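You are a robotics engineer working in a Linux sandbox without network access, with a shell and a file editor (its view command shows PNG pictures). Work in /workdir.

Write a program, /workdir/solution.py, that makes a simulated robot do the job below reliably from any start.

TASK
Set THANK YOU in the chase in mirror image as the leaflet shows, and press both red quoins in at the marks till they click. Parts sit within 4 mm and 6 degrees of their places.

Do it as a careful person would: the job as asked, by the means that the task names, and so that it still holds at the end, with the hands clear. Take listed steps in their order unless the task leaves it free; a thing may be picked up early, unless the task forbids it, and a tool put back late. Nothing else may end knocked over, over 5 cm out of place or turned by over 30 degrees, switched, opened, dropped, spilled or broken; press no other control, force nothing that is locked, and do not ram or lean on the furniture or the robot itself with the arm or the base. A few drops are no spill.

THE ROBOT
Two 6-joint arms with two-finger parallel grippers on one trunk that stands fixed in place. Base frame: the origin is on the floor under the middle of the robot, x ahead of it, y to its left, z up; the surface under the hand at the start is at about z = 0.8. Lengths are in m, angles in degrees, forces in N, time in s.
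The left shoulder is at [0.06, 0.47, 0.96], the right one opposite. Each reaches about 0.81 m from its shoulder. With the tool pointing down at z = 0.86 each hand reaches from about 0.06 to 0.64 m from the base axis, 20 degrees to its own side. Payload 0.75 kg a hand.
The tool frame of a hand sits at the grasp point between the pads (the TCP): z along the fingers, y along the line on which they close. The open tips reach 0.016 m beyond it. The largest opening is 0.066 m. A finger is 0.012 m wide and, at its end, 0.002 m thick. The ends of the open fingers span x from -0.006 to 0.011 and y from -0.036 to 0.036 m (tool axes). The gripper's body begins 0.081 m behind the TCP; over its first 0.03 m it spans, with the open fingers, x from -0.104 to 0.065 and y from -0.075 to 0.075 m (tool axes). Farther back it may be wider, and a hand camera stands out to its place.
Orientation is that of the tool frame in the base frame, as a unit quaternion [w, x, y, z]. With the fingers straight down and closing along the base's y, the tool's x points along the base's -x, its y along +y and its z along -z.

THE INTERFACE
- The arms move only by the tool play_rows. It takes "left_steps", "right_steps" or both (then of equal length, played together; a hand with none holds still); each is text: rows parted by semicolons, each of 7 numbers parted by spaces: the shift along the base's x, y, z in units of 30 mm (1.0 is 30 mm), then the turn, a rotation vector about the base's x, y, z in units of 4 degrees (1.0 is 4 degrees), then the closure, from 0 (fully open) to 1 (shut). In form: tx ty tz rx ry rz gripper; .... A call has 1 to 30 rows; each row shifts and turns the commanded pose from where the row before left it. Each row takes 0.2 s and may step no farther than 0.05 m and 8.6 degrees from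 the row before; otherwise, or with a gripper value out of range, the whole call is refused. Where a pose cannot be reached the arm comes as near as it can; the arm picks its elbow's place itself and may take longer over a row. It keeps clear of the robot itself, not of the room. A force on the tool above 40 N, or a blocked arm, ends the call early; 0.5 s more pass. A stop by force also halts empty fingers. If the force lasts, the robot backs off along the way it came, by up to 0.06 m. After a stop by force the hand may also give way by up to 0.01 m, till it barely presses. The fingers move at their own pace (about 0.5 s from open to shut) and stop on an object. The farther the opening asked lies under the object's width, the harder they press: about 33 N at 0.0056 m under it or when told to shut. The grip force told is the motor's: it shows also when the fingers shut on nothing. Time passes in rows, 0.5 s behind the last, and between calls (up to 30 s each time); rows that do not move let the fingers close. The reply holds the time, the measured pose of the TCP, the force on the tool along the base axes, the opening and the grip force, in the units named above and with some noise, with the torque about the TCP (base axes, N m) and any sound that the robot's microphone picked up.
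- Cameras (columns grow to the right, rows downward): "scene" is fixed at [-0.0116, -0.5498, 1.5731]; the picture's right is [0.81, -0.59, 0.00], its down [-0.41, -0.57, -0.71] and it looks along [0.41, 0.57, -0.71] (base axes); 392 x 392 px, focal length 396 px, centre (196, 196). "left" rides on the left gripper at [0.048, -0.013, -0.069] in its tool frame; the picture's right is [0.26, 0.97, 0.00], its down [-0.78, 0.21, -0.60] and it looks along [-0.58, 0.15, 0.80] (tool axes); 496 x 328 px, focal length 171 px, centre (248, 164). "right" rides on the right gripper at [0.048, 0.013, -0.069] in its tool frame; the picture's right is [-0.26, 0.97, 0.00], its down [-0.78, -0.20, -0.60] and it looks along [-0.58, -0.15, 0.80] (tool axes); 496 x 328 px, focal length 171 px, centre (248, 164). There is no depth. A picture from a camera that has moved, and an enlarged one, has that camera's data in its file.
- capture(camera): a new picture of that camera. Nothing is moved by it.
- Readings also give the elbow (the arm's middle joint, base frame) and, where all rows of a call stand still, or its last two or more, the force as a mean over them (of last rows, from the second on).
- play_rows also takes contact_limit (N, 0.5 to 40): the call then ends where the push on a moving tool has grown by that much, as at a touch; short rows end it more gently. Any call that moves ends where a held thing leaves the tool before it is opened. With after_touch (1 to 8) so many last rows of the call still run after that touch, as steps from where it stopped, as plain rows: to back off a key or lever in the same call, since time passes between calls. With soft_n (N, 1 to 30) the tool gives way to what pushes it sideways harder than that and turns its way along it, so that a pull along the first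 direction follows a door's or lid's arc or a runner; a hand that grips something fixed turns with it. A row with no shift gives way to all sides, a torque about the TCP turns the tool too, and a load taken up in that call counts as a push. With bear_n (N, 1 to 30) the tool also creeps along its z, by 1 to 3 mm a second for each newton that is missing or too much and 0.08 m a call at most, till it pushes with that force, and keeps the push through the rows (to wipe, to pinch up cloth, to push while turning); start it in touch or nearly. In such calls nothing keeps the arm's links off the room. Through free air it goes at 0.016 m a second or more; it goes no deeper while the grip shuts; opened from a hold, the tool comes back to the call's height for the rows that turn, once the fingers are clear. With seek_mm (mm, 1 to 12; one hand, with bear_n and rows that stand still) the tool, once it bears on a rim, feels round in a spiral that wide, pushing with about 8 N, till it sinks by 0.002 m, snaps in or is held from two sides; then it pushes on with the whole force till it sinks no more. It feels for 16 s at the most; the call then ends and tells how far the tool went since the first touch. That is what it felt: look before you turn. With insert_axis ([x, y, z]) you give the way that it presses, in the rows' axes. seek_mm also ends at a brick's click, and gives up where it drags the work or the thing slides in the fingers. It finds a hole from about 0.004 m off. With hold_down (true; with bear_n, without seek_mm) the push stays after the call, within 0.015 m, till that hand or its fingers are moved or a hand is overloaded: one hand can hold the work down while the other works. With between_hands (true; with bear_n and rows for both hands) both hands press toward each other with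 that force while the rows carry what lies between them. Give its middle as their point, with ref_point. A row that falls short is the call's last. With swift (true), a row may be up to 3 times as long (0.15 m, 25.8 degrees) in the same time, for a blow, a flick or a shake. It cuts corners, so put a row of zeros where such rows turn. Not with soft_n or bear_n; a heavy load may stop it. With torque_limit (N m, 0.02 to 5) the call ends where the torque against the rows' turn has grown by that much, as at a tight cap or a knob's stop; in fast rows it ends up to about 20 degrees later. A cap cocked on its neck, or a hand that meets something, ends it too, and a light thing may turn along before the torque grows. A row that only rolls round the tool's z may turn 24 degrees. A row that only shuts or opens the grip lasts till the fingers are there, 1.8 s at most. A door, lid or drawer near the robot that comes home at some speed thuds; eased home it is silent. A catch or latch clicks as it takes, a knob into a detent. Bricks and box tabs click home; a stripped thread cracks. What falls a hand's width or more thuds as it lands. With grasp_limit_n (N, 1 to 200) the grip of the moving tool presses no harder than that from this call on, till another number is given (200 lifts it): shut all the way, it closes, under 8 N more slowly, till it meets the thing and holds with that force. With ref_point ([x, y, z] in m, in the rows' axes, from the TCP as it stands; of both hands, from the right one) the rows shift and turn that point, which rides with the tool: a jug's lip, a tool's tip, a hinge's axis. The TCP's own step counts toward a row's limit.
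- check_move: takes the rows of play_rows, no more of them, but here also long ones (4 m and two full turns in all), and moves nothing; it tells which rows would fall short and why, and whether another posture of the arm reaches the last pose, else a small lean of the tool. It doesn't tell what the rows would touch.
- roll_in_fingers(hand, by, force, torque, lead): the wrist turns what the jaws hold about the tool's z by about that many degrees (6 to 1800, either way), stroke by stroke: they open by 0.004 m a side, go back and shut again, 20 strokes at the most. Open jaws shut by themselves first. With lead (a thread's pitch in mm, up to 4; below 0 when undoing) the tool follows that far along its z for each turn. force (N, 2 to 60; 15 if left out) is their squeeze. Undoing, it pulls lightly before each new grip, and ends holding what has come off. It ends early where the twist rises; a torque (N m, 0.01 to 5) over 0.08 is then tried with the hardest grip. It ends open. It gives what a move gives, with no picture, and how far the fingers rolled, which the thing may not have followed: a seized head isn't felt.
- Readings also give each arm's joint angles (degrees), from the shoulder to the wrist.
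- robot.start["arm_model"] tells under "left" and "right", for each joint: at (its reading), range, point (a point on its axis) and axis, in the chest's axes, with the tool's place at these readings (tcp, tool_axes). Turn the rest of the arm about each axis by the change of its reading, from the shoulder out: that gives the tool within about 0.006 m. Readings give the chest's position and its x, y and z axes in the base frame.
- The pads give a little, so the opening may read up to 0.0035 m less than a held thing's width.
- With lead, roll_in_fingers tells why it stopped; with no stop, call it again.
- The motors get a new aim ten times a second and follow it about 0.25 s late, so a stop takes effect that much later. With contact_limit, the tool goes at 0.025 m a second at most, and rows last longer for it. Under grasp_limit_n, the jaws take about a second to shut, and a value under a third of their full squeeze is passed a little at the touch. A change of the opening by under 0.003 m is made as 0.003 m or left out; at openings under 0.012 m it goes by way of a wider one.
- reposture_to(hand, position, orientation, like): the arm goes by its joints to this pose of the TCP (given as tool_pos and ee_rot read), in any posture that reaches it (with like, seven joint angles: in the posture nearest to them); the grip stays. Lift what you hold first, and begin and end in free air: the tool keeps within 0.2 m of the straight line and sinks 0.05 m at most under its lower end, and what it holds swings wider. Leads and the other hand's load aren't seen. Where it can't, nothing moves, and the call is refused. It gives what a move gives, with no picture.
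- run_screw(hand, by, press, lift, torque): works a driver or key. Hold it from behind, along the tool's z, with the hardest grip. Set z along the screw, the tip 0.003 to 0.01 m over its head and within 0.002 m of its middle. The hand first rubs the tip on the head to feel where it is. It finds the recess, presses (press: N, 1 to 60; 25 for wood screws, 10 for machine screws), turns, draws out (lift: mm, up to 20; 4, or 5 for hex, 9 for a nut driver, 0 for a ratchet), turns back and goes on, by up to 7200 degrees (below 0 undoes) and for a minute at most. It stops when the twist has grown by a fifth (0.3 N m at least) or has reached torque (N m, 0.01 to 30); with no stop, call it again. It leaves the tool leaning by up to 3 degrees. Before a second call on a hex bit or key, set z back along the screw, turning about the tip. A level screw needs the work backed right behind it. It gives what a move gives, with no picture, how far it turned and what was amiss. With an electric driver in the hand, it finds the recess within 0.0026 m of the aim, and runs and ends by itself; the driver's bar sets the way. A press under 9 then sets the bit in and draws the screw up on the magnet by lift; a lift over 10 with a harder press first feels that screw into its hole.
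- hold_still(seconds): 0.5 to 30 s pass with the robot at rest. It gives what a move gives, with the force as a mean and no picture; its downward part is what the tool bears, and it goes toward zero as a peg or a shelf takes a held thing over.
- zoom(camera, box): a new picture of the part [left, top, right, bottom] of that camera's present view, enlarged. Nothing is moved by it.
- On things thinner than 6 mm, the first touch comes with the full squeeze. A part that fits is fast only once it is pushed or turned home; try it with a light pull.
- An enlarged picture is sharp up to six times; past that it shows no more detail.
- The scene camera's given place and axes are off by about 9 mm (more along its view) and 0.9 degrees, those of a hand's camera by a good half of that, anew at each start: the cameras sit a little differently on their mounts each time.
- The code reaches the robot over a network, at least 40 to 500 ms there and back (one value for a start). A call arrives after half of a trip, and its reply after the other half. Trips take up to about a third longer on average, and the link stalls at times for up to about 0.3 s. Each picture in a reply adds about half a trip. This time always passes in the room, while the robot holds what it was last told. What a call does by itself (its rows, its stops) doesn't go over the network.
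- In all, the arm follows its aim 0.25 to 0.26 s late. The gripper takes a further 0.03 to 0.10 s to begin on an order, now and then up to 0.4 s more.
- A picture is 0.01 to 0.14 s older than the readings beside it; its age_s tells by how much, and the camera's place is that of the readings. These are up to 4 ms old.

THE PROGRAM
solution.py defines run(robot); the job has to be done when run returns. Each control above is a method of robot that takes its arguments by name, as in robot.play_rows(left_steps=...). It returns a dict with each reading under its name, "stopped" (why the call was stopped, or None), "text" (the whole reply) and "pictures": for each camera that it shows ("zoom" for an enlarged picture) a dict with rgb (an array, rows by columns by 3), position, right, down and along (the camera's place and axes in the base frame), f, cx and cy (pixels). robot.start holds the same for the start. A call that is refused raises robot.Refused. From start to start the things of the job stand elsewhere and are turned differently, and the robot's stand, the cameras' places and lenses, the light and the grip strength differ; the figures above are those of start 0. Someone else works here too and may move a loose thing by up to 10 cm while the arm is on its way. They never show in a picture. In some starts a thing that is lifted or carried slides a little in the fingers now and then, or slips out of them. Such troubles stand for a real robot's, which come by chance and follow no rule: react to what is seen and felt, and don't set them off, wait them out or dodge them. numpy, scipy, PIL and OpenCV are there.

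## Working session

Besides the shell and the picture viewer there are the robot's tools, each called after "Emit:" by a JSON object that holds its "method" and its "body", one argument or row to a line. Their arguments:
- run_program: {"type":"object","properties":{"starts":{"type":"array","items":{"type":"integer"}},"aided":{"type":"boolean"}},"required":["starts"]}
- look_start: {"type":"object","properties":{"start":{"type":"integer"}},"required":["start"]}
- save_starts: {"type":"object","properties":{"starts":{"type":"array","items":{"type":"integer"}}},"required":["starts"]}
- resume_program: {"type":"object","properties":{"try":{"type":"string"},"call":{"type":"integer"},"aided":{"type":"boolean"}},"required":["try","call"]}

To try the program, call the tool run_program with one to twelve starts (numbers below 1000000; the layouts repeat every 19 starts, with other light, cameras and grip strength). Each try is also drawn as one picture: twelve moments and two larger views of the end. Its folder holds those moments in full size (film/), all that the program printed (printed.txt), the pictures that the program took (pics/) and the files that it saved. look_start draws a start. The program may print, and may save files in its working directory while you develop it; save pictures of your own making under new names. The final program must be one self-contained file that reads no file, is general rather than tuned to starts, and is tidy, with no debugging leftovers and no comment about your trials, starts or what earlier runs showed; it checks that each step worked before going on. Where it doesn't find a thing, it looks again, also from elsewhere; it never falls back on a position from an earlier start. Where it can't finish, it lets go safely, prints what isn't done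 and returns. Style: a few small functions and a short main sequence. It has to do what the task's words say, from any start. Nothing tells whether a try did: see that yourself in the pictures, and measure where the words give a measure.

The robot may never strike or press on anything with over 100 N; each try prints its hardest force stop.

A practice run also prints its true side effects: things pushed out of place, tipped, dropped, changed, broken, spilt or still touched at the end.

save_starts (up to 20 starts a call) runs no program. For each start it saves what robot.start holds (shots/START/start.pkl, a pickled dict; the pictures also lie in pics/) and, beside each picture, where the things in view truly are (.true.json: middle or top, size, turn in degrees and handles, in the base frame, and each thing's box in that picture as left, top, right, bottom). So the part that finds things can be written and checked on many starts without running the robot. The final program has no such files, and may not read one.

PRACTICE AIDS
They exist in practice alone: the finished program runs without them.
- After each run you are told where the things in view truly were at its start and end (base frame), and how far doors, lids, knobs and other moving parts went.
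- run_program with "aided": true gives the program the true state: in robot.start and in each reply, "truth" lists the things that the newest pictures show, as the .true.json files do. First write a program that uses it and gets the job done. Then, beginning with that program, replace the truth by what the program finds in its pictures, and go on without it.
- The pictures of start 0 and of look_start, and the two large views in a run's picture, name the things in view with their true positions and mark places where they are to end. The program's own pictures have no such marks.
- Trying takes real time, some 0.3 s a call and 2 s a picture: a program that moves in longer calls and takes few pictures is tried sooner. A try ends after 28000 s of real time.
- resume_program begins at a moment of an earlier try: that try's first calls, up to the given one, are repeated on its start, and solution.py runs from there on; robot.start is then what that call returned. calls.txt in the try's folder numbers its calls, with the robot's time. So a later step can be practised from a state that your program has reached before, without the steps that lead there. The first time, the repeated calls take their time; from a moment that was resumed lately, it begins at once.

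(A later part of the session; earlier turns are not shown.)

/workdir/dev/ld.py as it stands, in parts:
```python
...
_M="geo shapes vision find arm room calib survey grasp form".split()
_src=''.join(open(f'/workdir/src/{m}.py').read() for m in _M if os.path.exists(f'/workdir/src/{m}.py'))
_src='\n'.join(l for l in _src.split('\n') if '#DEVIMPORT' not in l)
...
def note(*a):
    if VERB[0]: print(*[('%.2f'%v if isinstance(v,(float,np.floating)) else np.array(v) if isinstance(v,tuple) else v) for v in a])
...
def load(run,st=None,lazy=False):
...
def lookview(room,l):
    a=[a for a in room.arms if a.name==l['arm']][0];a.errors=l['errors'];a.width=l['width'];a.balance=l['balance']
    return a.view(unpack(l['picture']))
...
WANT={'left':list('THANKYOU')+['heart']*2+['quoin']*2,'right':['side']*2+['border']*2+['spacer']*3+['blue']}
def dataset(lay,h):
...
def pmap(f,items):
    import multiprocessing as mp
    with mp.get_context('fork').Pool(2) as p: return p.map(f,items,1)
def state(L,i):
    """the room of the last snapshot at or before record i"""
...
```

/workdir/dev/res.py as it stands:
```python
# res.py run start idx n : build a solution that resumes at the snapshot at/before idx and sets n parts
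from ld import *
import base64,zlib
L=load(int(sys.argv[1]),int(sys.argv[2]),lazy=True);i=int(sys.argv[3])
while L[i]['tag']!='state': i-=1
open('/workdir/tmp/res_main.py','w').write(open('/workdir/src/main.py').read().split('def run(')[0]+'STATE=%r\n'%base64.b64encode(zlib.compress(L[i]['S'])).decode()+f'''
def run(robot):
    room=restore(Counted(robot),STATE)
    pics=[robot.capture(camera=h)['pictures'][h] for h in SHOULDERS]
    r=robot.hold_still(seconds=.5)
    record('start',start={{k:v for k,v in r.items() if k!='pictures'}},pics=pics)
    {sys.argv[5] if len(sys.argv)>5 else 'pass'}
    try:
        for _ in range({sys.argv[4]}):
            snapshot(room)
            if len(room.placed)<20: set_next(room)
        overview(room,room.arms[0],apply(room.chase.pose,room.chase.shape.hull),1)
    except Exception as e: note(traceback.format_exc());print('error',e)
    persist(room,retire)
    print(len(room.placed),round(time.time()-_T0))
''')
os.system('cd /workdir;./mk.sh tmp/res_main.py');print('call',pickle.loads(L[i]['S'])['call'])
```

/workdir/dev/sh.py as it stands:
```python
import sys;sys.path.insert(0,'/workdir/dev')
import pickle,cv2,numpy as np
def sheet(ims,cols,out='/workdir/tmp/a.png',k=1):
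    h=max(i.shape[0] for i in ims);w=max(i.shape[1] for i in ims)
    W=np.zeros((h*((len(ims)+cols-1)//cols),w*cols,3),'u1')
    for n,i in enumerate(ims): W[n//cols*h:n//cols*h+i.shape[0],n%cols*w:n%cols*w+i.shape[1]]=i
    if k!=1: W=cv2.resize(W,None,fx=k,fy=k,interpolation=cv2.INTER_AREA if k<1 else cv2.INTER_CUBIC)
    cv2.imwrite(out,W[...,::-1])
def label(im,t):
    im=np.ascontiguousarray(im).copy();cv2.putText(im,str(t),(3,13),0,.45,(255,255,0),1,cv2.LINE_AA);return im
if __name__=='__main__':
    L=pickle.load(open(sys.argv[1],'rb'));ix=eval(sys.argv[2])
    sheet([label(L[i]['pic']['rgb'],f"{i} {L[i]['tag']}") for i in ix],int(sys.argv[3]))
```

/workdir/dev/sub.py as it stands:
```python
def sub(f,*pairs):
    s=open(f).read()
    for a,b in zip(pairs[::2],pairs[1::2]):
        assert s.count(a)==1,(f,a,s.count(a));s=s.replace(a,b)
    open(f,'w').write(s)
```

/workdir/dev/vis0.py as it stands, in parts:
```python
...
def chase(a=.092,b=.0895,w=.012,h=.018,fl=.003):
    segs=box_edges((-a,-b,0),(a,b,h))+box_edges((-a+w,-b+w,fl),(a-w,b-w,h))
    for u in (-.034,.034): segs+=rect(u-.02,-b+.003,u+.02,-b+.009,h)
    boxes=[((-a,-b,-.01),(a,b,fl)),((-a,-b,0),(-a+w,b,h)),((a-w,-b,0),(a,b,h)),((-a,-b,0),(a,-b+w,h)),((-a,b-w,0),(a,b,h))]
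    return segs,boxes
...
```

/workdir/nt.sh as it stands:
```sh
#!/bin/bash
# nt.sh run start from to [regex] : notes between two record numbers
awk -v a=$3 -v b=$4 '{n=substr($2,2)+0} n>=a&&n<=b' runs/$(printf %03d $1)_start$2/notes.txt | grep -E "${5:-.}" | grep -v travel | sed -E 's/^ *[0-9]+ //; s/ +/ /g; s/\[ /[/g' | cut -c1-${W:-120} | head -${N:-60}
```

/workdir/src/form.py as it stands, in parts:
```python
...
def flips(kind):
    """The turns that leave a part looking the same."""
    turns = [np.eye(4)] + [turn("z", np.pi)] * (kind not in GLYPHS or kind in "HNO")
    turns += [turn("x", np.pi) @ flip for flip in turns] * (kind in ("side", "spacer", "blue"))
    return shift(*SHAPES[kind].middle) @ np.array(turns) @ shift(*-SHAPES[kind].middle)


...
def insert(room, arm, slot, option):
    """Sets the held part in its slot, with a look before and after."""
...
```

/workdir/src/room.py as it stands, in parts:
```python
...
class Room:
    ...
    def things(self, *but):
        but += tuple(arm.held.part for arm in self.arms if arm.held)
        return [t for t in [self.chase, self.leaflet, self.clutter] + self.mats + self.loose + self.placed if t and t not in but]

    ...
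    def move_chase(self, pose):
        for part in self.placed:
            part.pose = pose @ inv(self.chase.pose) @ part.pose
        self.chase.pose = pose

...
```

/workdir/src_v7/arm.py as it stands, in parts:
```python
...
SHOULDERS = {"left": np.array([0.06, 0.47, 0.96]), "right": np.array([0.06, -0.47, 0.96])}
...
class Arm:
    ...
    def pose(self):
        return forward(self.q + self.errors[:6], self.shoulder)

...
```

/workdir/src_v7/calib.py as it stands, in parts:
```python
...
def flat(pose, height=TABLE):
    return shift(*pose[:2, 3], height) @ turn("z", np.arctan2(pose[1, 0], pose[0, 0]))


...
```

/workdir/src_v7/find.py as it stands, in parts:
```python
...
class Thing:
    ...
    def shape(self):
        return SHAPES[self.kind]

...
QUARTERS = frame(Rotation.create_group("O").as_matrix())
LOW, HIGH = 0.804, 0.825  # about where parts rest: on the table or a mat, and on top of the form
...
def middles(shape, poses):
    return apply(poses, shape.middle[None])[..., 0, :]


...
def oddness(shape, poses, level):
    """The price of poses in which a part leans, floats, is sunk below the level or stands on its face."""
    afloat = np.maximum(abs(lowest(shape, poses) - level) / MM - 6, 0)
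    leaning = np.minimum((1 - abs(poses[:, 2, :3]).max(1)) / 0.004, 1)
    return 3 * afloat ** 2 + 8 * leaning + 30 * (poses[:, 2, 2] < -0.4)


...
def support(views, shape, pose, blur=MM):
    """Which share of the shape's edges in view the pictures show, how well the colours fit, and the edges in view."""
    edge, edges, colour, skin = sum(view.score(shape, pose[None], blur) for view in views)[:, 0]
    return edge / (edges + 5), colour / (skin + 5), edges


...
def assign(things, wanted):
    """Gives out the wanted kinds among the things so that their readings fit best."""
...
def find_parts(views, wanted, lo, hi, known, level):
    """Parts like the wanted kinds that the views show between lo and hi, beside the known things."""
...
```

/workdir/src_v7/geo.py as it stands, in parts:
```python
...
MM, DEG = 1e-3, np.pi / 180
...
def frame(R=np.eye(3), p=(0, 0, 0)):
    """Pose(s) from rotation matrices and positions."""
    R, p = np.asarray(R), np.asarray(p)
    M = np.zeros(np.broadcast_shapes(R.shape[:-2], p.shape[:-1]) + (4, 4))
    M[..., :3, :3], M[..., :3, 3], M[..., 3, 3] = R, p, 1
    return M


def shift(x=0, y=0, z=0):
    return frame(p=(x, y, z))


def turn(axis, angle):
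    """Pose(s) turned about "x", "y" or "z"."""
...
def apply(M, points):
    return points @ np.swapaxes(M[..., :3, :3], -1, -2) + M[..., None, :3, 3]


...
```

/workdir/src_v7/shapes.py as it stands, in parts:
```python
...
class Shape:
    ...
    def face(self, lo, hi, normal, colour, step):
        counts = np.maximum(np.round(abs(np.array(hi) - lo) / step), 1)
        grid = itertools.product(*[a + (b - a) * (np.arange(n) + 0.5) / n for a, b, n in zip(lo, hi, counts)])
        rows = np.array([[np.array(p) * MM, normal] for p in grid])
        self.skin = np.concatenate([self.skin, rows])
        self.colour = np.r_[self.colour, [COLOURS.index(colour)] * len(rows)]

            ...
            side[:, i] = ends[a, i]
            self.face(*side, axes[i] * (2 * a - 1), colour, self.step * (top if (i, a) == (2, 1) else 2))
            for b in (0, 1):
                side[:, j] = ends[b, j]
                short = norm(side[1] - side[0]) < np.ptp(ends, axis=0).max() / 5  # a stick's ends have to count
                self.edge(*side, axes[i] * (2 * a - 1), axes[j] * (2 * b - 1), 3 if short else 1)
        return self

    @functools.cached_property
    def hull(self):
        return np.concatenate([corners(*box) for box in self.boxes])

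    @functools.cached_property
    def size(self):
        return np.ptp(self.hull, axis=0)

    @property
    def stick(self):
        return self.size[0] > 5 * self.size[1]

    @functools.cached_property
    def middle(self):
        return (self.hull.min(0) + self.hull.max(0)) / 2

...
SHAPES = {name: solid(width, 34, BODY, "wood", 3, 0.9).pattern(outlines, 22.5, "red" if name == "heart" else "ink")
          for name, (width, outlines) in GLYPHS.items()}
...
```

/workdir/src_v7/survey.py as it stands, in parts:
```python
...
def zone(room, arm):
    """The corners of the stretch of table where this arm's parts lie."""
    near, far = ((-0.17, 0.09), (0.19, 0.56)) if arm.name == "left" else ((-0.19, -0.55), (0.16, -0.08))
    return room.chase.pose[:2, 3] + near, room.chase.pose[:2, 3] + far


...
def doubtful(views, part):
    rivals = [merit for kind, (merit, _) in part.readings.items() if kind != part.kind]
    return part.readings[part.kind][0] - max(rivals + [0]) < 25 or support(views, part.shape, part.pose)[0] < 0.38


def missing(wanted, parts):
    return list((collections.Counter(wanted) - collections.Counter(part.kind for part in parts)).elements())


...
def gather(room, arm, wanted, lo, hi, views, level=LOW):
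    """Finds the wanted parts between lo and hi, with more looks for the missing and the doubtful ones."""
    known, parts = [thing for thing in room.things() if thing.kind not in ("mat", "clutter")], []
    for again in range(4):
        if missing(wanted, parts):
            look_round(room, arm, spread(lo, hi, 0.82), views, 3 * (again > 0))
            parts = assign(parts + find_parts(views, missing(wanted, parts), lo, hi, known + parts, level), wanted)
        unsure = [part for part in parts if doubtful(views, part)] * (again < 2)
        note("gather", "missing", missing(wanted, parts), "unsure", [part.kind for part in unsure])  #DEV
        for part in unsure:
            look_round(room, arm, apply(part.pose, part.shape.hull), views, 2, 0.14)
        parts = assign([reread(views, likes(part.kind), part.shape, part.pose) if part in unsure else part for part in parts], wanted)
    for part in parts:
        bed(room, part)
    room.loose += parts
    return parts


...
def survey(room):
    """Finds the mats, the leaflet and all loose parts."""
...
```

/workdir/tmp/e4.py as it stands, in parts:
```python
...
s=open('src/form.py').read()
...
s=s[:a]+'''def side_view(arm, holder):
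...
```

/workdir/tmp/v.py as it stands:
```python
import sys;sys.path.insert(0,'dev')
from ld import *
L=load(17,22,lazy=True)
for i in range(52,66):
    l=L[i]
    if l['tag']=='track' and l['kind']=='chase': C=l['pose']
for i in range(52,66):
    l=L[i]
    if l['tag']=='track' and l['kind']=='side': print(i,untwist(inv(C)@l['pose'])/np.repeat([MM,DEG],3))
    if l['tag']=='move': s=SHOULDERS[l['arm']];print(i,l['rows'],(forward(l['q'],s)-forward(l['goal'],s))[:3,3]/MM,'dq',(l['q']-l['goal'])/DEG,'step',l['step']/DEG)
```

```bash
cd /workdir && n=$(grep -n "===== quoin 18" runs/046_start346/notes.txt | head -1 | sed -E 's/.*#([0-9]+).*/\1/'); echo $n; N=120 W=130 ./nt.sh 46 346 $n 99999 'state|TROUBLE|clasp|=====|plan|nudged|ADOPT|lock|bear|force|inserted|overhang|HEARD|track quoin'; grep -c overhang runs/046_*/notes.txt
```

```text
822
#822 state at call 542
#822 ===== quoin 18
#822 plan quoin left set_down (9.770 9.444)
#825 track quoin [-1.4 -1.1 -0.5 -1.4 0.1 -1.2] 0.524 gain [-1.] 
#827 clasp quoin 50.500 [-0. 0.8 -0.4 0.1 -0. 0. ]
#830 track quoin [-0.1 -0.6 -0.7 -0.4 -0.3 0.2] 0.569 gain [-1. -26. -20. -18. -28.] 
#831 plan quoin left set_down (9.231)
#834 track quoin [-0.1 -0. -2.4 -1. -0.3 0.2] 0.493 gain [9. -24. -13. -17. -22.] 
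#839 track quoin [-2.4 1.5 -0.3 0.3 0. 0. ] 0.557 gain [-1. -29. -32.] 
#840 plan quoin left set_down (inf 6.408)
#843 track quoin [2.2 0.1 1.3 0.3 0.1 -0. ] 0.498 gain [7.] 
#845 clasp quoin 30.600 [-0.3 0.5 1.1 -0.2 0.1 -0.3]
#848 track quoin [0. 0.5 -0.8 1.8 0. -0. ] 0.639 gain [4. -9. -9. -14. -25.] 
#849 plan quoin left set_down (5.606)
#852 track quoin [0. 0.2 -0.3 0.3 -0. -0.1] 0.627 gain [1. -13. -9. -13. -29.] 
#857 track quoin [1.9 1.6 -0.5 0.1 0.2 0.2] 0.534 gain [3. -47. -57.] 
#858 plan quoin left insert (inf 2.342)
#861 track quoin [-0.2 1. -0.1 -0.1 0. 1.4] 0.508 gain [1.] 
#863 clasp quoin 12.400 [1.1 -0.2 -0. -0. -0.1 -0.2]
#866 TROUBLE the quoin part is not in the fingers
#866 HEARD (stopped in row 1 (left hand): the held thing left the tool; the commanded pose is now the measured one)
#882 plan quoin left insert (inf 3.065)
#885 track quoin [0.4 -0.8 0.1 -0.5 0.2 0.3] 0.494 gain [-0.] 
#887 clasp quoin 12.400 [-0.7 -0.4 -0.3 0.1 -0.1 -0.3]
#890 track quoin [-0.3 -0.2 -0.3 0.2 0.1 0.1] 0.459 gain [2. -16. -10. -7. -14.] 
#891 plan quoin left insert (1.874)
#898 track quoin [-0.5 -0.3 -0. 0.3 0.3 0.1] 0.468 gain [1. -41. -8. -5. -29.] 
#905 track quoin [0.6 -0.1 0.6 0. -1. 0.1] 0.430 gain [1. -14. -2. -5. -14.] 
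#906 inserted quoin (1.571 0 0) rise 2.446 2.967 [0.3 2.6 5.7 0.4 -0.5 -0.1]
#906 lock [0.1996 2.5297 2.7059] [0.3148 0.2761 0.5205]
#912 track quoin [0.2 -0. 0.1 0.1 0.1 -0. ] 0.408 gain [1. -17. -10. -10. -17.] 
#913 lock [0.0579 0.7537 3.026 ] [0.2275 0.3753 0.3651]
#913 force 12 [-0.4325 0.1612 -0.5352]
#913 HEARD (heard: snap)
#913 force 22 [-0.0299 1.0969 -1.0751]
#913 bear 22 True [-0.0831 1.0582 -1.0482]
#915 state at call 614
#915 ===== quoin 19
#915 plan quoin left set_down (8.523)
#919 track quoin [0.4 -1.4 -0.6 -0.1 -1.6 -0. ] 0.504 gain [-2.] 
#921 clasp quoin 50.500 [3.9 0.4 -3.9 -0.2 0.4 -0.4]
#921 HEARD (stopped in row 7 (left hand): the held thing left the tool; the commanded pose is now the measured one)
#922 TROUBLE the left arm was stopped
#982 plan quoin left set_down (4.788 inf)
#985 track quoin [-1.8 0.7 0.6 6.9 -0.3 0.1] 0.334 gain [6.] 
#987 clasp quoin 1.500 [2.8 -2.1 -4. 0.3 0.1 0.2]
#988 TROUBLE the fingers missed the quoin part
#1004 track quoin [-1.6 -1. 0.1 0. 0. -2.1] 0.437 gain [2.] 
#1069 TROUBLE there is no way to bring a quoin part to its place
#1111 plan quoin left set_down (9.310)
#1114 track quoin [0.9 -0.2 -1. -4.8 0. -0.1] 0.494 gain [3.] 
#1116 clasp quoin 1.500 [6.7 -3.2 -5.6 0.7 0.5 0.5]
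#1117 TROUBLE the fingers missed the quoin part
#1133 track quoin [-0.4 0.6 0.3 0.2 -0. 2.4] 0.500 gain [11.] 
runs/046_start343/notes.txt:0
runs/046_start346/notes.txt:1
runs/046_start348/notes.txt:0
runs/046_start349/notes.txt:1
runs/046_start350/notes.txt:0
runs/046_start360/notes.txt:0
```

```bash
cd /workdir && N=150 W=110 ./nt.sh 46 346 915 1200 'gather|flat|HEARD|located' | uniq -c -f1 | head -60; cat dev/v.py | head -30
```

```text
      1 #921 HEARD (stopped in row 7 (left hand): the held thing left the tool; the commanded pose is now the measured
      1 #928 flat [0.5538 0.0072 0.8006] (0.521 0.583 266.721)
      5 #938 gather missing (quoin) unsure ()
      1 #972 gather missing () unsure (quoin)
      2 #982 gather missing () unsure ()
      8 #1005 gather missing (quoin) unsure ()
      2 #1061 gather missing () unsure (quoin)
      2 #1069 gather missing () unsure ()
      4 #1079 gather missing (quoin) unsure ()
      1 #1107 gather missing () unsure (quoin)
      3 #1111 gather missing () unsure ()
     10 #1134 gather missing (quoin) unsure ()
# v.py run start cols k idx... : the look at or before each record number, with the tracks that follow it (idx+'p': plain)
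from ld import *
L=load(int(sys.argv[1]),int(sys.argv[2]),lazy=True);room=blank(L);ims=[];k=float(sys.argv[4])
for a in sys.argv[5:]:
    plain=a.endswith('p');i=min(int(a.rstrip('p')),len(L)-1)
    while L[i]['tag']!='look': i-=1
    v=lookview(room,L[i]);items=[];j=i+1;txt=f'#{i} {L[i]["arm"][0]}'
    v.rgb=np.uint8(255*(v.rgb/255)**.75)
    while j<len(L) and L[j]['tag']=='track':
        t=L[j];th=Thing(t['kind'],t['pose']);sh=copy.copy(th.shape);sh.edges=sh.edges[unhidden(v,th,[Thing(*o) for o in t['others']]).edges]
        items.append((sh,t['pose'],(0,255,255) if t['kind']!='chase' else (0,255,0)));txt+=' %s %.2f'%(t['kind'],t['support'][0]);j+=1
    if not plain: v.rgb[v.free==0]//=np.uint8((1,1,2))
    ims.append(label(draw(v,[] if plain else items,k),txt))
sheet(ims,int(sys.argv[3]))
```

View /workdir/runs/046_start346/film.png

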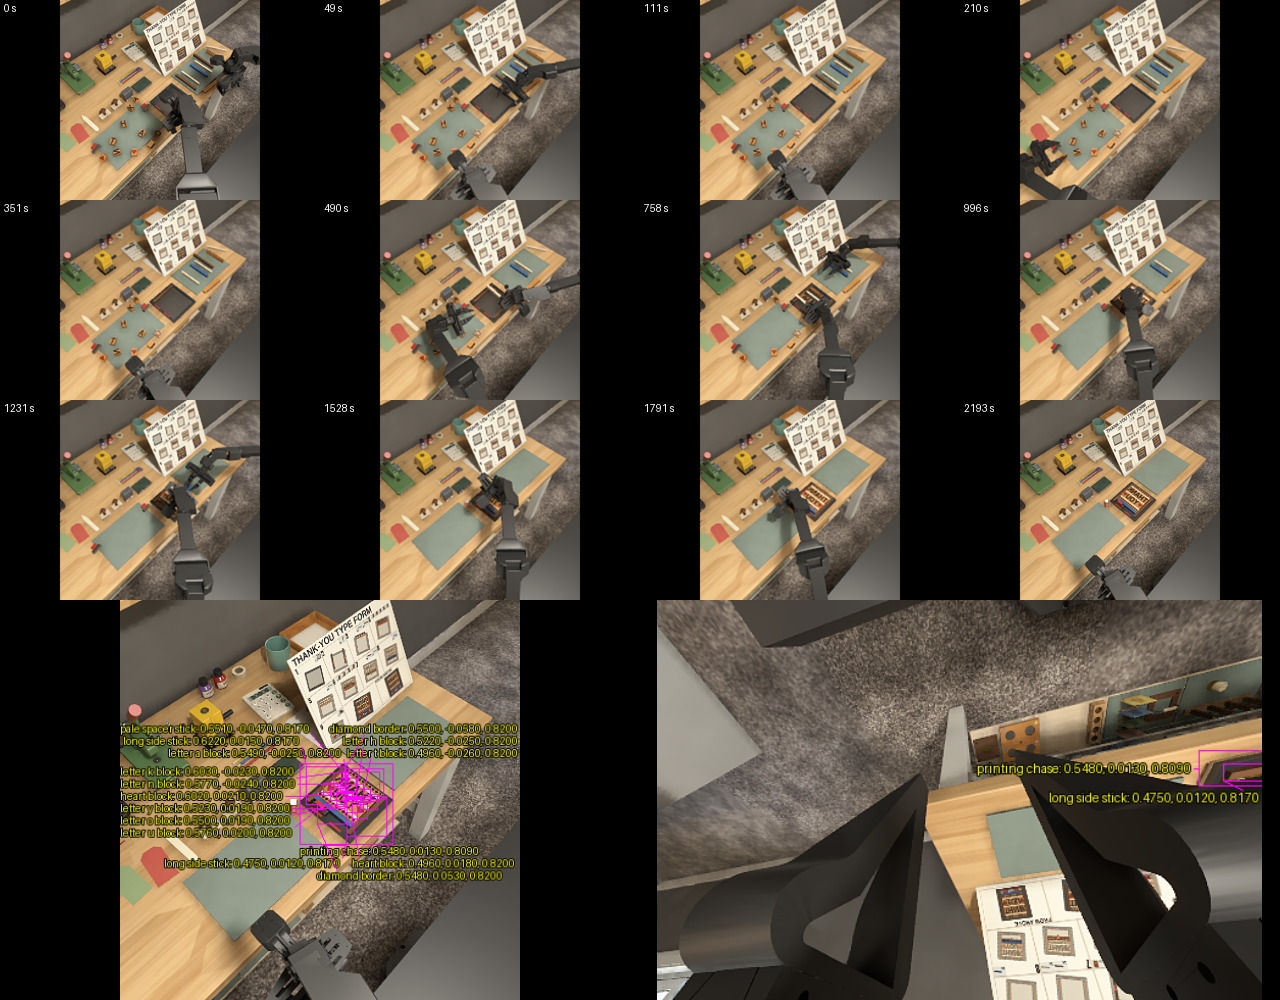

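```bash
cd /workdir/dev && python3 v.py 46 346 3 0.95 919 924p 930p 950p 978p 985 1004 1114 1133
```

```text
(no output)
```

View /workdir/tmp/a.png

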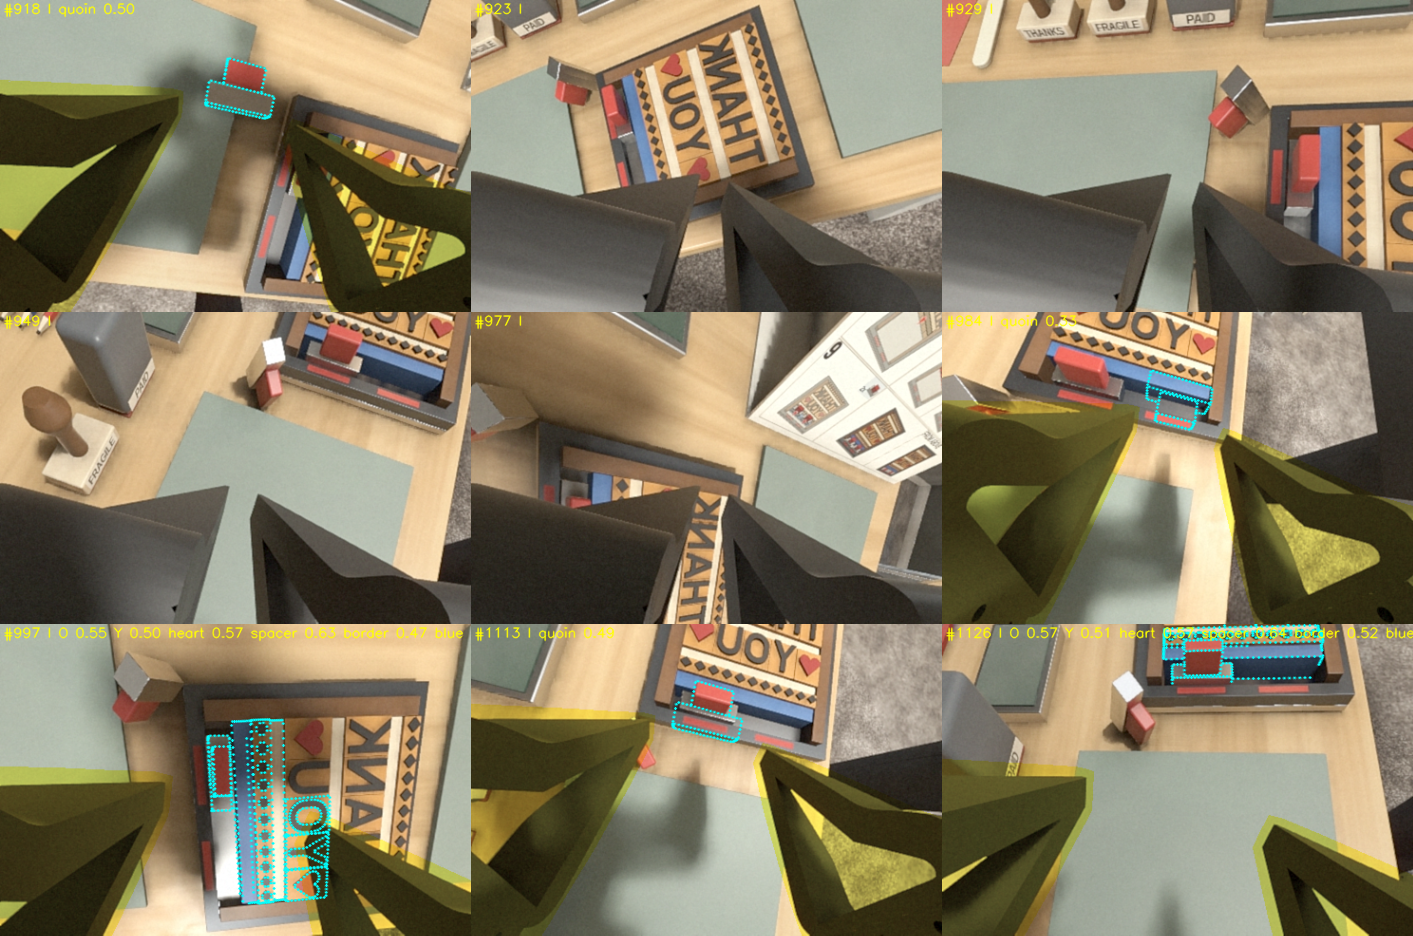

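```bash
cd /workdir && sed -n 1,200p src/shapes.py | grep -n -i -B1 -A9 "quoin" | head -60; grep -n "hull" src/shapes.py; cat src/geo.py | head -20
```

```text
175-        [[(x - 4.8, 0), (x, -4.8), (x + 4.8, 0), (x, 4.8)] for x in range(-60, 61, 12)], 22.3, "ink"),
176:    quoin=solid(50, 14.5, 15.3, "steel", 3).box((-14.7, -5.4, 15.3), (14.7, 5.4, 34.3), "red"),
177-    block=solid(26.5, 34, 21, "type", 3), stick=solid(132, 13, 21, "type", 4.5),
178-    mat=solid(206, 321, 8, "mat", 10), clutter=solid(200, 400, 75, "type", 50),
179-    chase=chase_shape(), leaflet=leaflet_shape(), fingers=fingers_shape())
84:    def hull(self):
89:        return np.ptp(self.hull, axis=0)
97:        return (self.hull.min(0) + self.hull.max(0)) / 2
import collections
import copy
import functools
import itertools

import cv2
import numpy as np
from numpy.linalg import inv, norm
from scipy.optimize import linear_sum_assignment
from scipy.spatial.transform import Rotation
from scipy.special import expit

MM, DEG = 1e-3, np.pi / 180
TABLE, MAT = 0.8, 0.808
RNG = np.random.default_rng(0)


# ---------------------------------------------------------------- poses

def frame(R=np.eye(3), p=(0, 0, 0)):
```

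```bash
cd /workdir && sed -n 28,112p src/shapes.py; sed -n 160,179p src/shapes.py | cut -c1-150; grep -n "QUARTERS\|levelled" src/*.py | cut -c1-140
```

```text
    "U": (26, [[(-11.1, 15.1)] + arc(0, -4, 11.1, 180, 360) + [(11.1, 15.1), (5.6, 15.1)]
               + arc(0, -4, 5.6, 360, 180) + [(-5.6, 15.1)]]),
    "heart": (26, [mirrored([(0.1, -11.5)] + arc(5.5, 4.05, 5.65, -37, 168))]),
}
COLOUR_BOUNDS = {  # soft planes in the logarithms of red/green, green/blue and brightness
    "wood": [(38, -3, -1.8, -5.5), (-42, 48, 1.9, -2.7), (-4, -28, 0.3, 23)],
    "ink": [(58, -56, -4, 4.3), (-26, -40, -0.5, 16.6), (-27, 44, -0.1, 3.1)],
    "red": [(23, -26, 0.9, -3.5), (-1, 44, 2.1, 4)],
    "brown": [(64, -62, -3.9, 3.8), (-45, 21, 1.1, 12.2), (16, 42, 3.8, -4.4)],
    "pale": [(68, 10, 7, -2.1), (-40, -37, -6.1, 17.2), (-46, 50, 3.6, -2.1), (25, -31, -0.2, 6.9)],
    "blue": [(-26, 32, 2.2, 8.3), (-1, -40, -1.5, -4.3)],
    "iron": [(30, 0, 0, 4), (-30, 0, 0, 4), (0, 25, 0, 5.5), (0, -25, 0, 5.5), (0, 0, -8, 2)],
    "table": [(40, 0, 0, -1), (-20, 20, 0, 4), (0, 15, 2, -1)],
    "paper": [(-40, -40, 0, 7), (0, 0, 10, -4)],
    "mat": [(-100, 0, 0, -1), (0, 50, 0, 1)],
    "steel": [(0, 0, 0, 0.3)],
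}
COLOURS = [*COLOUR_BOUNDS, "type"]  # type is wood, ink or red


class Shape:
    """A rigid thing as boxes, with points sampled on its edges and on its faces (sizes given in mm)."""

    def __init__(self, step):
        self.step, self.boxes = step, []
        self.edges = np.zeros((0, 4, 3))  # place, direction, the normals of both faces
        self.skin = np.zeros((0, 2, 3))  # place, normal
        self.colour = np.zeros(0, int)

    def edge(self, a, b, normal, other, density=1):
        a, b = np.array(a, float), np.array(b, float)
        count = int(norm(b - a) / self.step * density + 0.6)
        rows = [[(a + (b - a) * (i + 0.5) / count) * MM, (b - a) / norm(b - a), normal, other] for i in range(count)]
        self.edges = np.concatenate([self.edges, np.reshape(rows, (-1, 4, 3))])

    def face(self, lo, hi, normal, colour, step):
        counts = np.maximum(np.round(abs(np.array(hi) - lo) / step), 1)
        grid = itertools.product(*[a + (b - a) * (np.arange(n) + 0.5) / n for a, b, n in zip(lo, hi, counts)])
        rows = np.array([[np.array(p) * MM, normal] for p in grid])
        self.skin = np.concatenate([self.skin, rows])
        self.colour = np.r_[self.colour, [COLOURS.index(colour)] * len(rows)]

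    def box(self, lo, hi, colour, top=1.2):
        ends, axes = np.array([lo, hi], float), np.eye(3)
        self.boxes.append(ends * MM)
        for i, a in itertools.product(range(3), (0, 1)):
            side, j = ends.copy(), (i + 1) % 3
            side[:, i] = ends[a, i]
            self.face(*side, axes[i] * (2 * a - 1), colour, self.step * (top if (i, a) == (2, 1) else 2))
            for b in (0, 1):
                side[:, j] = ends[b, j]
                short = norm(side[1] - side[0]) < np.ptp(ends, axis=0).max() / 5  # a stick's ends have to count
                self.edge(*side, axes[i] * (2 * a - 1), axes[j] * (2 * b - 1), 3 if short else 1)
        return self

    def hull(self):
        return np.concatenate([corners(*box) for box in self.boxes])

    def size(self):
        return np.ptp(self.hull, axis=0)

    @property
    def stick(self):
        return self.size[0] > 5 * self.size[1]

    def middle(self):
        return (self.hull.min(0) + self.hull.max(0)) / 2

    def lever(self):
        """The shifts and turns that move the thing's outline by about one unit."""
        squares = self.edges[:, 0].var(0)
        return np.r_[1, 1, 1, 0.8 / np.sqrt(squares.sum() - squares)]

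    def pattern(self, outlines, z, colour):
        """Outlines drawn on the top face."""
        up, depth = (0, 0, 1), np.full(len(self.skin), -99.0)
        for outline in outlines:
            for a, b in zip(outline, outline[1:] + outline[:1]):
                self.edge((*a, z), (*b, z), up, up)
            inside = np.array([cv2.pointPolygonTest(np.float32(outline), tuple(p / MM), True) for p in self.skin[:, 0, :2]])
            depth = np.minimum(abs(depth), abs(inside)) * np.where((depth > 0) ^ (inside > 0), 1, -1)
    """The outline of the open fingers as their camera sees it, in the tool's axes."""
    shape, seen = Shape(3), (0.45, 0, -0.9)
    for side in (-1, 1):
        for ends in [((8.5, 35.3, 15), (14.3, 48.5, -14)), ((7.4, 33.2, 16), (-0.4, 33.2, 16)), ((-1.8, 33.3, 15), (-12, 36, -14))]:
            shape.edge(*np.multiply(ends, (1, side, 1)), seen, seen)
        shape.face((0, side * 34, -10), (7, side * 34, 13), seen, "iron", 3)
    shape.boxes.append(np.array([(-12, -48, -14), (14, 48, 16)]) * MM)
    return shape


SHAPES = {name: solid(width, 34, BODY, "wood", 3, 0.9).pattern(outlines, 22.5, "red" if name == "heart" else "ink")
          for name, (width, outlines) in GLYPHS.items()}
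SHAPES.update(
    side=solid(154, 13, 18, "brown", 4.5), spacer=solid(132, 10, 18, "pale", 4.5), blue=solid(132, 13, 18, "blue", 4.5),
    border=solid(132, 13, BODY, "wood", 4.5, 0.6).pattern(
        [[(x - 4.8, 0), (x, -4.8), (x + 4.8, 0), (x, 4.8)] for x in range(-60, 61, 12)], 22.3, "ink"),
    quoin=solid(50, 14.5, 15.3, "steel", 3).box((-14.7, -5.4, 15.3), (14.7, 5.4, 34.3), "red"),
    block=solid(26.5, 34, 21, "type", 3), stick=solid(132, 13, 21, "type", 4.5),
    mat=solid(206, 321, 8, "mat", 10), clutter=solid(200, 400, 75, "type", 50),
    chase=chase_shape(), leaflet=leaflet_shape(), fingers=fingers_shape())
src/find.py:21:QUARTERS = frame(Rotation.create_group("O").as_matrix())
src/find.py:55:def levelled(shape, poses):
src/find.py:77:    rests = QUARTERS[(abs(QUARTERS[:, 2, :3]) @ shape.size < 0.04) & (QUARTERS[:, 2, 2] > -0.5)]
src/find.py:117:    sites = np.r_[pose[None], levelled(shape, pose[None])]
src/find.py:123:        poses = (sites[:, None] @ shift(*shape.middle) @ QUARTERS @ shift(*-new.middle)).reshape(-1, 4, 4)
src/form.py:12:# and the part is levelled. With slide (the roll that suits it best), the part then pushes all before it home.
src/grasp.py:22:    for (lo, hi), R in itertools.product(boxes, (QUARTERS[:, None] @ turn("y", np.arange(12) * 7.5 * DEG)).reshape(-1, 4, 4)
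src/grasp.py:264:    for side in QUARTERS[np.argsort(-QUARTERS[:, 2, 2], kind="stable")]:
src/survey.py:66:    pose = levelled(part.shape, part.pose[None])[0]
```

```bash
cd /workdir && python3 - <<'E'
import sys;sys.path.insert(0,'dev')
from sub import sub
sub('src/geo.py','from scipy.spatial.transform','from scipy.spatial import ConvexHull\nfrom scipy.spatial.transform')
sub('src/shapes.py','''    @functools.cached_property
    def lever(self):''','''    @functools.cached_property
    def ups(self):
        """The ways up, in its own axes, with which the thing can rest: square, or well aslant on two of its boxes."""
        normals = np.unique(ConvexHull(self.hull).equations[:, :3].round(6), axis=0)
        return -normals[(abs(normals).max(1) == 1) | (abs(normals).max(1) < 0.95)]

    @functools.cached_property
    def lever(self):''')
sub('src/find.py','''(1 - abs(poses[:, 2, :3]).max(1)) / 0.004, 1)
    return 3 * afloat ** 2 + 8 * leaning + 30 * (poses[:, 2, 2] < -0.4)''','''(1 - (poses[:, 2, :3] @ shape.ups.T).max(1)) / 0.004, 1)
    return 3 * afloat ** 2 + 8 * leaning + 30 * (poses[:, 2, 2] < -0.6)''',
'''def levelled(shape, poses):
    """The poses turned about the part's middle to lie flat on their lowest face."""
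    R = poses[:, :3, :3]
    axis = R[np.arange(len(R)), :, abs(R[:, 2]).argmax(1)]
    spin = np.cross(axis * np.sign(axis[:, 2:]), (0, 0, 1))
    spin *= (np.arccos(abs(axis[:, 2]).clip(0, 1)) / (norm(spin, axis=1) + 1e-9))[:, None]
    return frame(Rotation.from_rotvec(spin).as_matrix() @ R, middles(shape, poses)) @ shift(*-shape.middle)
''','''def righting(up):
    """The least turn that makes this direction point up."""
    return frame(Rotation.align_vectors([(0, 0, 1)], [up])[0].as_matrix())


def levelled(shape, pose):
    """The pose turned about the part's middle till it can rest."""
    middle, ups = shift(*middles(shape, pose)), shape.ups @ pose[:3, :3].T
    return middle @ righting(ups[ups[:, 2].argmax()]) @ inv(middle) @ pose
''',
'''    rests = QUARTERS[(abs(QUARTERS[:, 2, :3]) @ shape.size < 0.04) & (QUARTERS[:, 2, 2] > -0.5)]
    odds = 1 + 3 * rests[:, 2, 2].round()
''','''    rests = np.array([righting(up) for up in shape.ups if np.ptp(shape.hull @ up) < 0.06 and up[2] > -0.6])
    odds = 1 + 3 * rests[:, 2, 2].round()
''',
"np.r_[pose[None], levelled(shape, pose[None])]","np.array([pose, levelled(shape, pose)])")
sub('src/survey.py',"levelled(part.shape, part.pose[None])[0]","levelled(part.shape, part.pose)")
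E
cat > dev/t_48.py <<'E'
from ld import *
print(SHAPES['quoin'].ups, SHAPES['T'].ups.shape)
L=load(46,346,lazy=True);room=state(L,916);room.move_chase(shift(0.5538,0.0072,.8)@frame(room.chase.pose[:3,:3]))
q=[p for p in room.loose if p.kind=='quoin'][0];room.loose.remove(q);last=q.middle[:2];form=room.chase.pose[:2,3]
known=[t for t in room.things() if t.kind not in('mat','clutter')]
def a(job):
    i0,i1,c,r,lev=job;views=[lookview(room,L[i]) for i in range(i0,i1) if L[i]['tag']=='look']
    f=find_parts(views,['quoin'],c-r,c+r,known,lev)
    return job[:2],len(views),[((t.middle*1e3).round(),t.pose[2,:3],round(t.readings['quoin'][0]),np.array(support(views,t.shape,t.pose))) for t in f]
for r in pmap(a,[(928,938,last,.12,LOW),(938,945,last,.12,LOW),(988,998,last,.12,LOW),(1117,1127,last,.12,LOW),(956,972,form,.11,HIGH),(956,982,form,.11,HIGH),(1097,1111,form,.11,HIGH),(1045,1069,last,.2,LOW)]): print(*r)
E
cd dev; python3 t_48.py; ls | tr '\n' ' '
```

```text
[[ 1.00  0.00  0.00]
 [ 0.88  0.00 -0.48]
 [-0.00  1.00 -0.00]
 [ 0.00  0.00  1.00]
 [ 0.00  0.00 -1.00]
 [ 0.00 -1.00 -0.00]
 [-0.88 -0.00 -0.48]
 [-1.00 -0.00 -0.00]] (6, 3)
(928, 938) 5 [(array([ 639.00,  124.00,  822.00]), array([ 0.88, -0.01, -0.47]), 55, array([   0.39,    0.36,  295.71], dtype=float32)), (array([ 753.00,  238.00,  818.00]), array([ 0.00, -0.16,  0.99]), 12, array([   0.40,    0.02,  152.93], dtype=float32))]
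(938, 945) 3 [(array([ 639.00,  124.00,  822.00]), array([ 0.89,  0.01, -0.46]), 15, array([   0.37,    0.07,  125.17], dtype=float32)), (array([ 533.00,  149.00,  828.00]), array([ 0.21, -0.91,  0.36]), 3, array([  0.45,   0.05,  51.10], dtype=float32))]
(988, 998) 5 [(array([ 639.00,  124.00,  822.00]), array([ 0.89,  0.02, -0.46]), 74, array([   0.41,    0.31,  366.78], dtype=float32))]
(1117, 1127) 5 [(array([ 643.00,  122.00,  821.00]), array([-0.89, -0.02, -0.45]), 98, array([   0.45,    0.33,  410.74], dtype=float32))]
(956, 972) 8 [(array([ 513.00,   81.00,  837.00]), array([ 0.01,  0.97,  0.22]), 13, array([  0.34,  -0.03, 401.83], dtype=float32)), (array([ 611.00,  110.00,  840.00]), array([-0.88, -0.01, -0.48]), 9, array([   0.28,    0.34,  109.20], dtype=float32))]
(956, 982) 13 [(array([ 513.00,   83.00,  833.00]), array([-0.10, -0.98,  0.18]), 14, array([   0.32,    0.00,  601.81], dtype=float32))]
(1097, 1111) 7 []
(1045, 1069) 12 [(array([ 809.00,   82.00,  825.00]), array([-0.07, -0.95,  0.30]), 11, array([   0.44,    0.11,  100.39], dtype=float32)), (array([ 831.00,   26.00,  813.00]), array([ 0.00, -0.99,  0.13]), 8, array([  0.42,  -0.07, 107.66], dtype=float32)), (array([ 842.00,   67.00,  809.00]), array([-0.05, -0.99,  0.14]), 4, array([  0.39,  -0.05, 102.76], dtype=float32))]
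b2.py base.py boot.py devlog.py e1.py e10.py e11.py e12.py e2.py e3.py e4.py e5.py e6.py e7.py e8.py e9.py ends.py inject.py inject2.py kin.py ld.py m1.py m2.py m3.py m4.py mv.py pics.py res.py scene_end.py sh.py sub.py t_313.py t_44.py t_45.py t_46.py t_47.py t_48.py t_b.py t_ba.py t_ba2.py t_ba3.py t_body.py t_c.py t_cal.py t_cal2.py t_cal3.py t_cal4.py t_cc.py t_ce.py t_col.py t_col2.py t_col3.py t_col4.py t_col5.py t_dim.py t_dim2.py t_f.py t_fail.py t_fc.py t_find.py t_fing.py t_fing2.py t_fing3.py t_fr.py t_g.py t_gl.py t_hand.py t_hh.py t_ho.py t_hov.py t_inh.py t_ins.py t_j.py t_k.py t_l4.py t_lab.py t_lay.py t_leaf.py t_loc.py t_m.py t_m2.py t_mat.py t_mem.py t_mv.py t_nu.py t_nu2.py t_ortho.py t_pk.py t_plan.py t_q.py t_q2.py t_q3.py t_reach.py t_s.py t_sag.py t_scan.py t_search.py t_slid.py t_slip.py t_stiff.py t_stiff2.py t_sw.py t_view.py v.py v_find.py vc.py vis0.py 
```

```bash
cd /workdir/dev && cat t_find.py; cat t_search.py | head -30
```

```text
from ld import *
def one(a):
    lay,h=a;room,arm,vs,tr=dataset(lay,h);t0=time.time();cv2.setNumThreads(1)
    M=pickle.load(open(f'tmp/leaf{lay}.pkl','rb'));room.leaflet.pose=flat(M,M[2,3])@turn('x',62*DEG)
    TH=find_parts(vs,WANT[h],*zone(room,arm),room.things(),LOW);F=[(t.kind,t.pose,t.readings[t.kind][0]-max([m for k,(m,_) in t.readings.items() if k!=t.kind]+[0])) for t in TH];out=[];used=[];bad=0
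    for k,M,m in F:
        e,c,n=support(vs,SHAPES[k],M);p=middles(SHAPES[k],M);tilt=np.degrees(np.arccos(M[2,2]))
        tt=[t for t in tr if t['kind']==k and norm(p[:2]-t['centre'][:2])<.014];used+=tt
        flag='' if tt else '?' if sum(t['kind']==k for t in tr)==WANT[h].count(k) else '~'
        if tt:
            dy=(np.degrees(np.arctan2(M[1,0],M[0,0]))-tt[0]['yaw'])
            per=180 if k in('H','N','O') or k not in GLYPHS else 360
            if abs(tilt-tt[0]['tilt'])>7: flag+='/t%d'%tt[0]['tilt']
            elif tilt<40 and abs((dy+per/2)%per-per/2)>6: flag+='/y%d'%((dy+180)%360-180)
        if flag.strip('~') or flag and (e<.55 and k!='quoin' or e<.42 or 4<tilt%90<86) or e<.38 or m<25 or len(sys.argv)>3: out.append(f"{k}{flag}:{tilt:.0f}({e*100:.0f},{c*100:.0f},{n:.0f},m{m:.0f})")
    miss=[(t['kind'],t['tilt']) for t in tr if not any(t is u for u in used)]
    T=pickle.load(open(f'tmp/T{lay}{h[0]}.pkl','rb'));miss+=[(k,int(merit(vs,SHAPES[k],M[None],MM)[0])) for k,M,*_ in T if h=='right' and not any(k==k2 and norm(untwist(inv(M)@M2)[:3])<.004 or norm(middles(SHAPES[k],M)-middles(SHAPES[k2],M2))<.002 for k2,M2,_ in F)]
    print(lay,h[0],'%.0fs'%(time.time()-t0),*out,'' if len(F)==len(WANT[h]) else 'ONLY%d'%len(F),*(['MISS',miss] if miss else []),flush=True)
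    pickle.dump(F,open(f'tmp/F{lay}{h[0]}.pkl','wb'))
pmap(one,[(l,h) for l in eval(sys.argv[1]) for h in SHOULDERS if h[0] in sys.argv[2]])
from ld import *
L=load(28,133,lazy=True);room=state(L,730);room.move_chase(chase_at(L,730))
room.loose=[t for t in room.loose if t.kind!='border']
print(room.chase.pose[:3,3],[t.kind for t in room.loose])
for a,b in[(731,741),(731,747),(731,759)]:
    vs=[lookview(room,l) for l in L[a:b] if l['tag']=='look']
    P=np.array([[.436,.034,.818]]);print(len(vs),'share at truth',colour_share(vs,'type',P),[int(v.sample(v.free,v.pixels(apply(inv(v.camera),P))[None])[0,0]) for v in vs])
    known=[t for t in room.things() if t.kind not in('mat','clutter')]
    lo,hi=np.array([.3,-.08]),np.array([.55,.2])
    grid=np.mgrid[lo[0]:hi[0]:4*MM,lo[1]:hi[1]:4*MM,.818:.819].reshape(3,-1).T;s=colour_share(vs,'type',grid);print(np.sort(s)[[-1,-100,-500,-1000]])
    F=find_parts(vs,['border'],lo,hi,known);print([(t.middle,t.readings['border'][0],support(vs,t.shape,t.pose)) for t in F])
sheet([label(draw(v,[(room.chase.shape,room.chase.pose)],.6),str(i)) for i,v in enumerate(vs[:12])],4)
```

```bash
cd /workdir && sed -i "s#_src=''.join(open(f'/workdir/src/{m}.py')#_D=os.environ.get('SRC','src')\n_src=''.join(open(f'/workdir/{_D}/{m}.py')#" dev/ld.py && cat > dev/t_49.py <<'E'
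from ld import *
def one(a):
    lay,h=a;room,arm,vs,tr=dataset(lay,h);cv2.setNumThreads(1)
    M=pickle.load(open(f'/workdir/tmp/leaf{lay}.pkl','rb'));room.leaflet.pose=flat(M,M[2,3])@turn('x',62*DEG)
    TH=assign(find_parts(vs,WANT[h],*zone(room,arm),room.things(),LOW),WANT[h])
    return [(t.kind,t.pose,t.readings[t.kind][0]) for t in TH]
jobs=[(l,h) for l in range(19) for h in SHOULDERS]
pickle.dump(dict(zip(jobs,pmap(one,jobs))),open('/workdir/tmp/find_%s.pkl'%os.environ.get('SRC','src'),'wb'))
E
cd dev; (time SRC=src_v7 python3 t_49.py; time python3 t_49.py) 2>&1 | grep real
cat > t_50.py <<'E'
from ld import *
A,B=[pickle.load(open('/workdir/tmp/find_%s.pkl'%s,'rb')) for s in ('src_v7','src')]
def same(a,b): return a[0]==b[0] and min(abs(apply(a[1]@f,SHAPES[a[0]].hull)-apply(b[1],SHAPES[a[0]].hull)).max() for f in flips(a[0]))<.005
for k in A:
    o=lambda X,Y:[(a[0],int(a[2]),int(np.degrees(np.arccos(a[1][2,2])))) for a in X if not any(same(a,b) for b in Y)]
    if o(A[k],B[k]) or o(B[k],A[k]) or len(B[k])<len(WANT[k[1]]): print(k,len(A[k]),len(B[k]),'old',o(A[k],B[k]),'new',o(B[k],A[k]))
print(sorted((int(b[2]),b[0]) for k in B for b in B[k])[:14])
E
python3 t_50.py
```

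```text
Still running in the background as job /tmp/bash_jobs.1000/6c63f63ba84e (pid 23512).
```

```bash
cat /tmp/bash_jobs.1000/6c63f63ba84e/stdout /tmp/bash_jobs.1000/6c63f63ba84e/stderr | cut -c1-170
```

```text
real	4m53.734s
real	7m8.827s
(1, 'left') 12 12 old [('Y', 45, 23)] new [('Y', 2, 21)]
(3, 'right') 7 7 old [] new []
(4, 'left') 12 12 old [('U', 100, 91)] new [('U', 103, 89)]
(4, 'right') 7 7 old [] new []
(5, 'left') 12 12 old [('heart', 78, 89)] new [('heart', 78, 89)]
(5, 'right') 7 7 old [] new []
(6, 'left') 12 12 old [('A', 70, 16)] new [('A', 94, 29)]
(8, 'left') 12 12 old [('heart', 95, 89), ('U', 69, 88)] new [('U', 96, 89), ('heart', 67, 88)]
(14, 'left') 11 11 old [] new []
(15, 'left') 12 12 old [('heart', 118, 89)] new [('heart', 118, 89)]
[(2, 'Y'), (51, 'quoin'), (57, 'quoin'), (63, 'quoin'), (64, 'A'), (66, 'quoin'), (67, 'heart'), (67, 'quoin'), (68, 'quoin'), (74, 'Y'), (78, 'heart'), (78, 'quoin'), (8
```

```bash
cd /workdir && python3 - <<'E'
import sys;sys.path.insert(0,'dev')
from sub import sub
sub('src/survey.py','''        unsure = [part for part in parts if doubtful(views, part)] * (again < 2)
''','''        unsure = [part for part in parts if doubtful(views, part) and (again < 2 or faint(part))]
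''','''if part in unsure else part for part in parts], wanted)
''','''if part in unsure else part for part in parts], wanted)
        note("merits", [(part.kind, int(part.readings[part.kind][0])) for part in parts if part.readings[part.kind][0] < 60 or len(wanted) == 1])  #DEV
        parts = [part for part in parts if not faint(part)]
''','''def missing(wanted, parts):''','''def faint(part):
    """Whether a find is so weak that it may be a mere likeness, as the chase's red marks have to a quoin."""
    return part.readings[part.kind][0] < 20


def missing(wanted, parts):''')
E
cd dev; sed -i '3,12d' t_44.py; python3 t_44.py | tail -1; echo "print(p.readings['blue'][0])" >> t_47.py; python3 t_47.py | tail -1
python3 - <<'E'
from ld import *
L=load(46,346,lazy=True)
print([(i,L[i]['tag'],L[i]['call']) for i in range(918,926)])
E
python3 res.py 46 346 916 1 'for a in room.arms: a.aim=a.read(r);a.moves=0;a.opening=a.width;a.setbacks=[]
    room.busy=set(room.arms);room.lose([p for p in room.loose if p.kind=="quoin"][0]);room.drawn=True;room.astray=True'
```

```text
[('H', array([534.22, -12.59, 818.62]), np.float64(194.25171078553618))]
 [-66.20 -13.40   0.20]] [ 132.00   13.00   18.00]
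[(918, 'look', 617), (919, 'track', 617), (920, 'move', 618), (921, 'move', 620), (922, 'move', 623), (923, 'look', 624), (924, 'move', 625), (925, 'look', 626)]
call 614Traceback (most recent call last):
  File "/workdir/dev/t_47.py", line 14, in <module>
    pl=shove_plan(room,slot,p);print(pl.price)
       ^^^^^^^^^^
NameError: name 'shove_plan' is not defined
```

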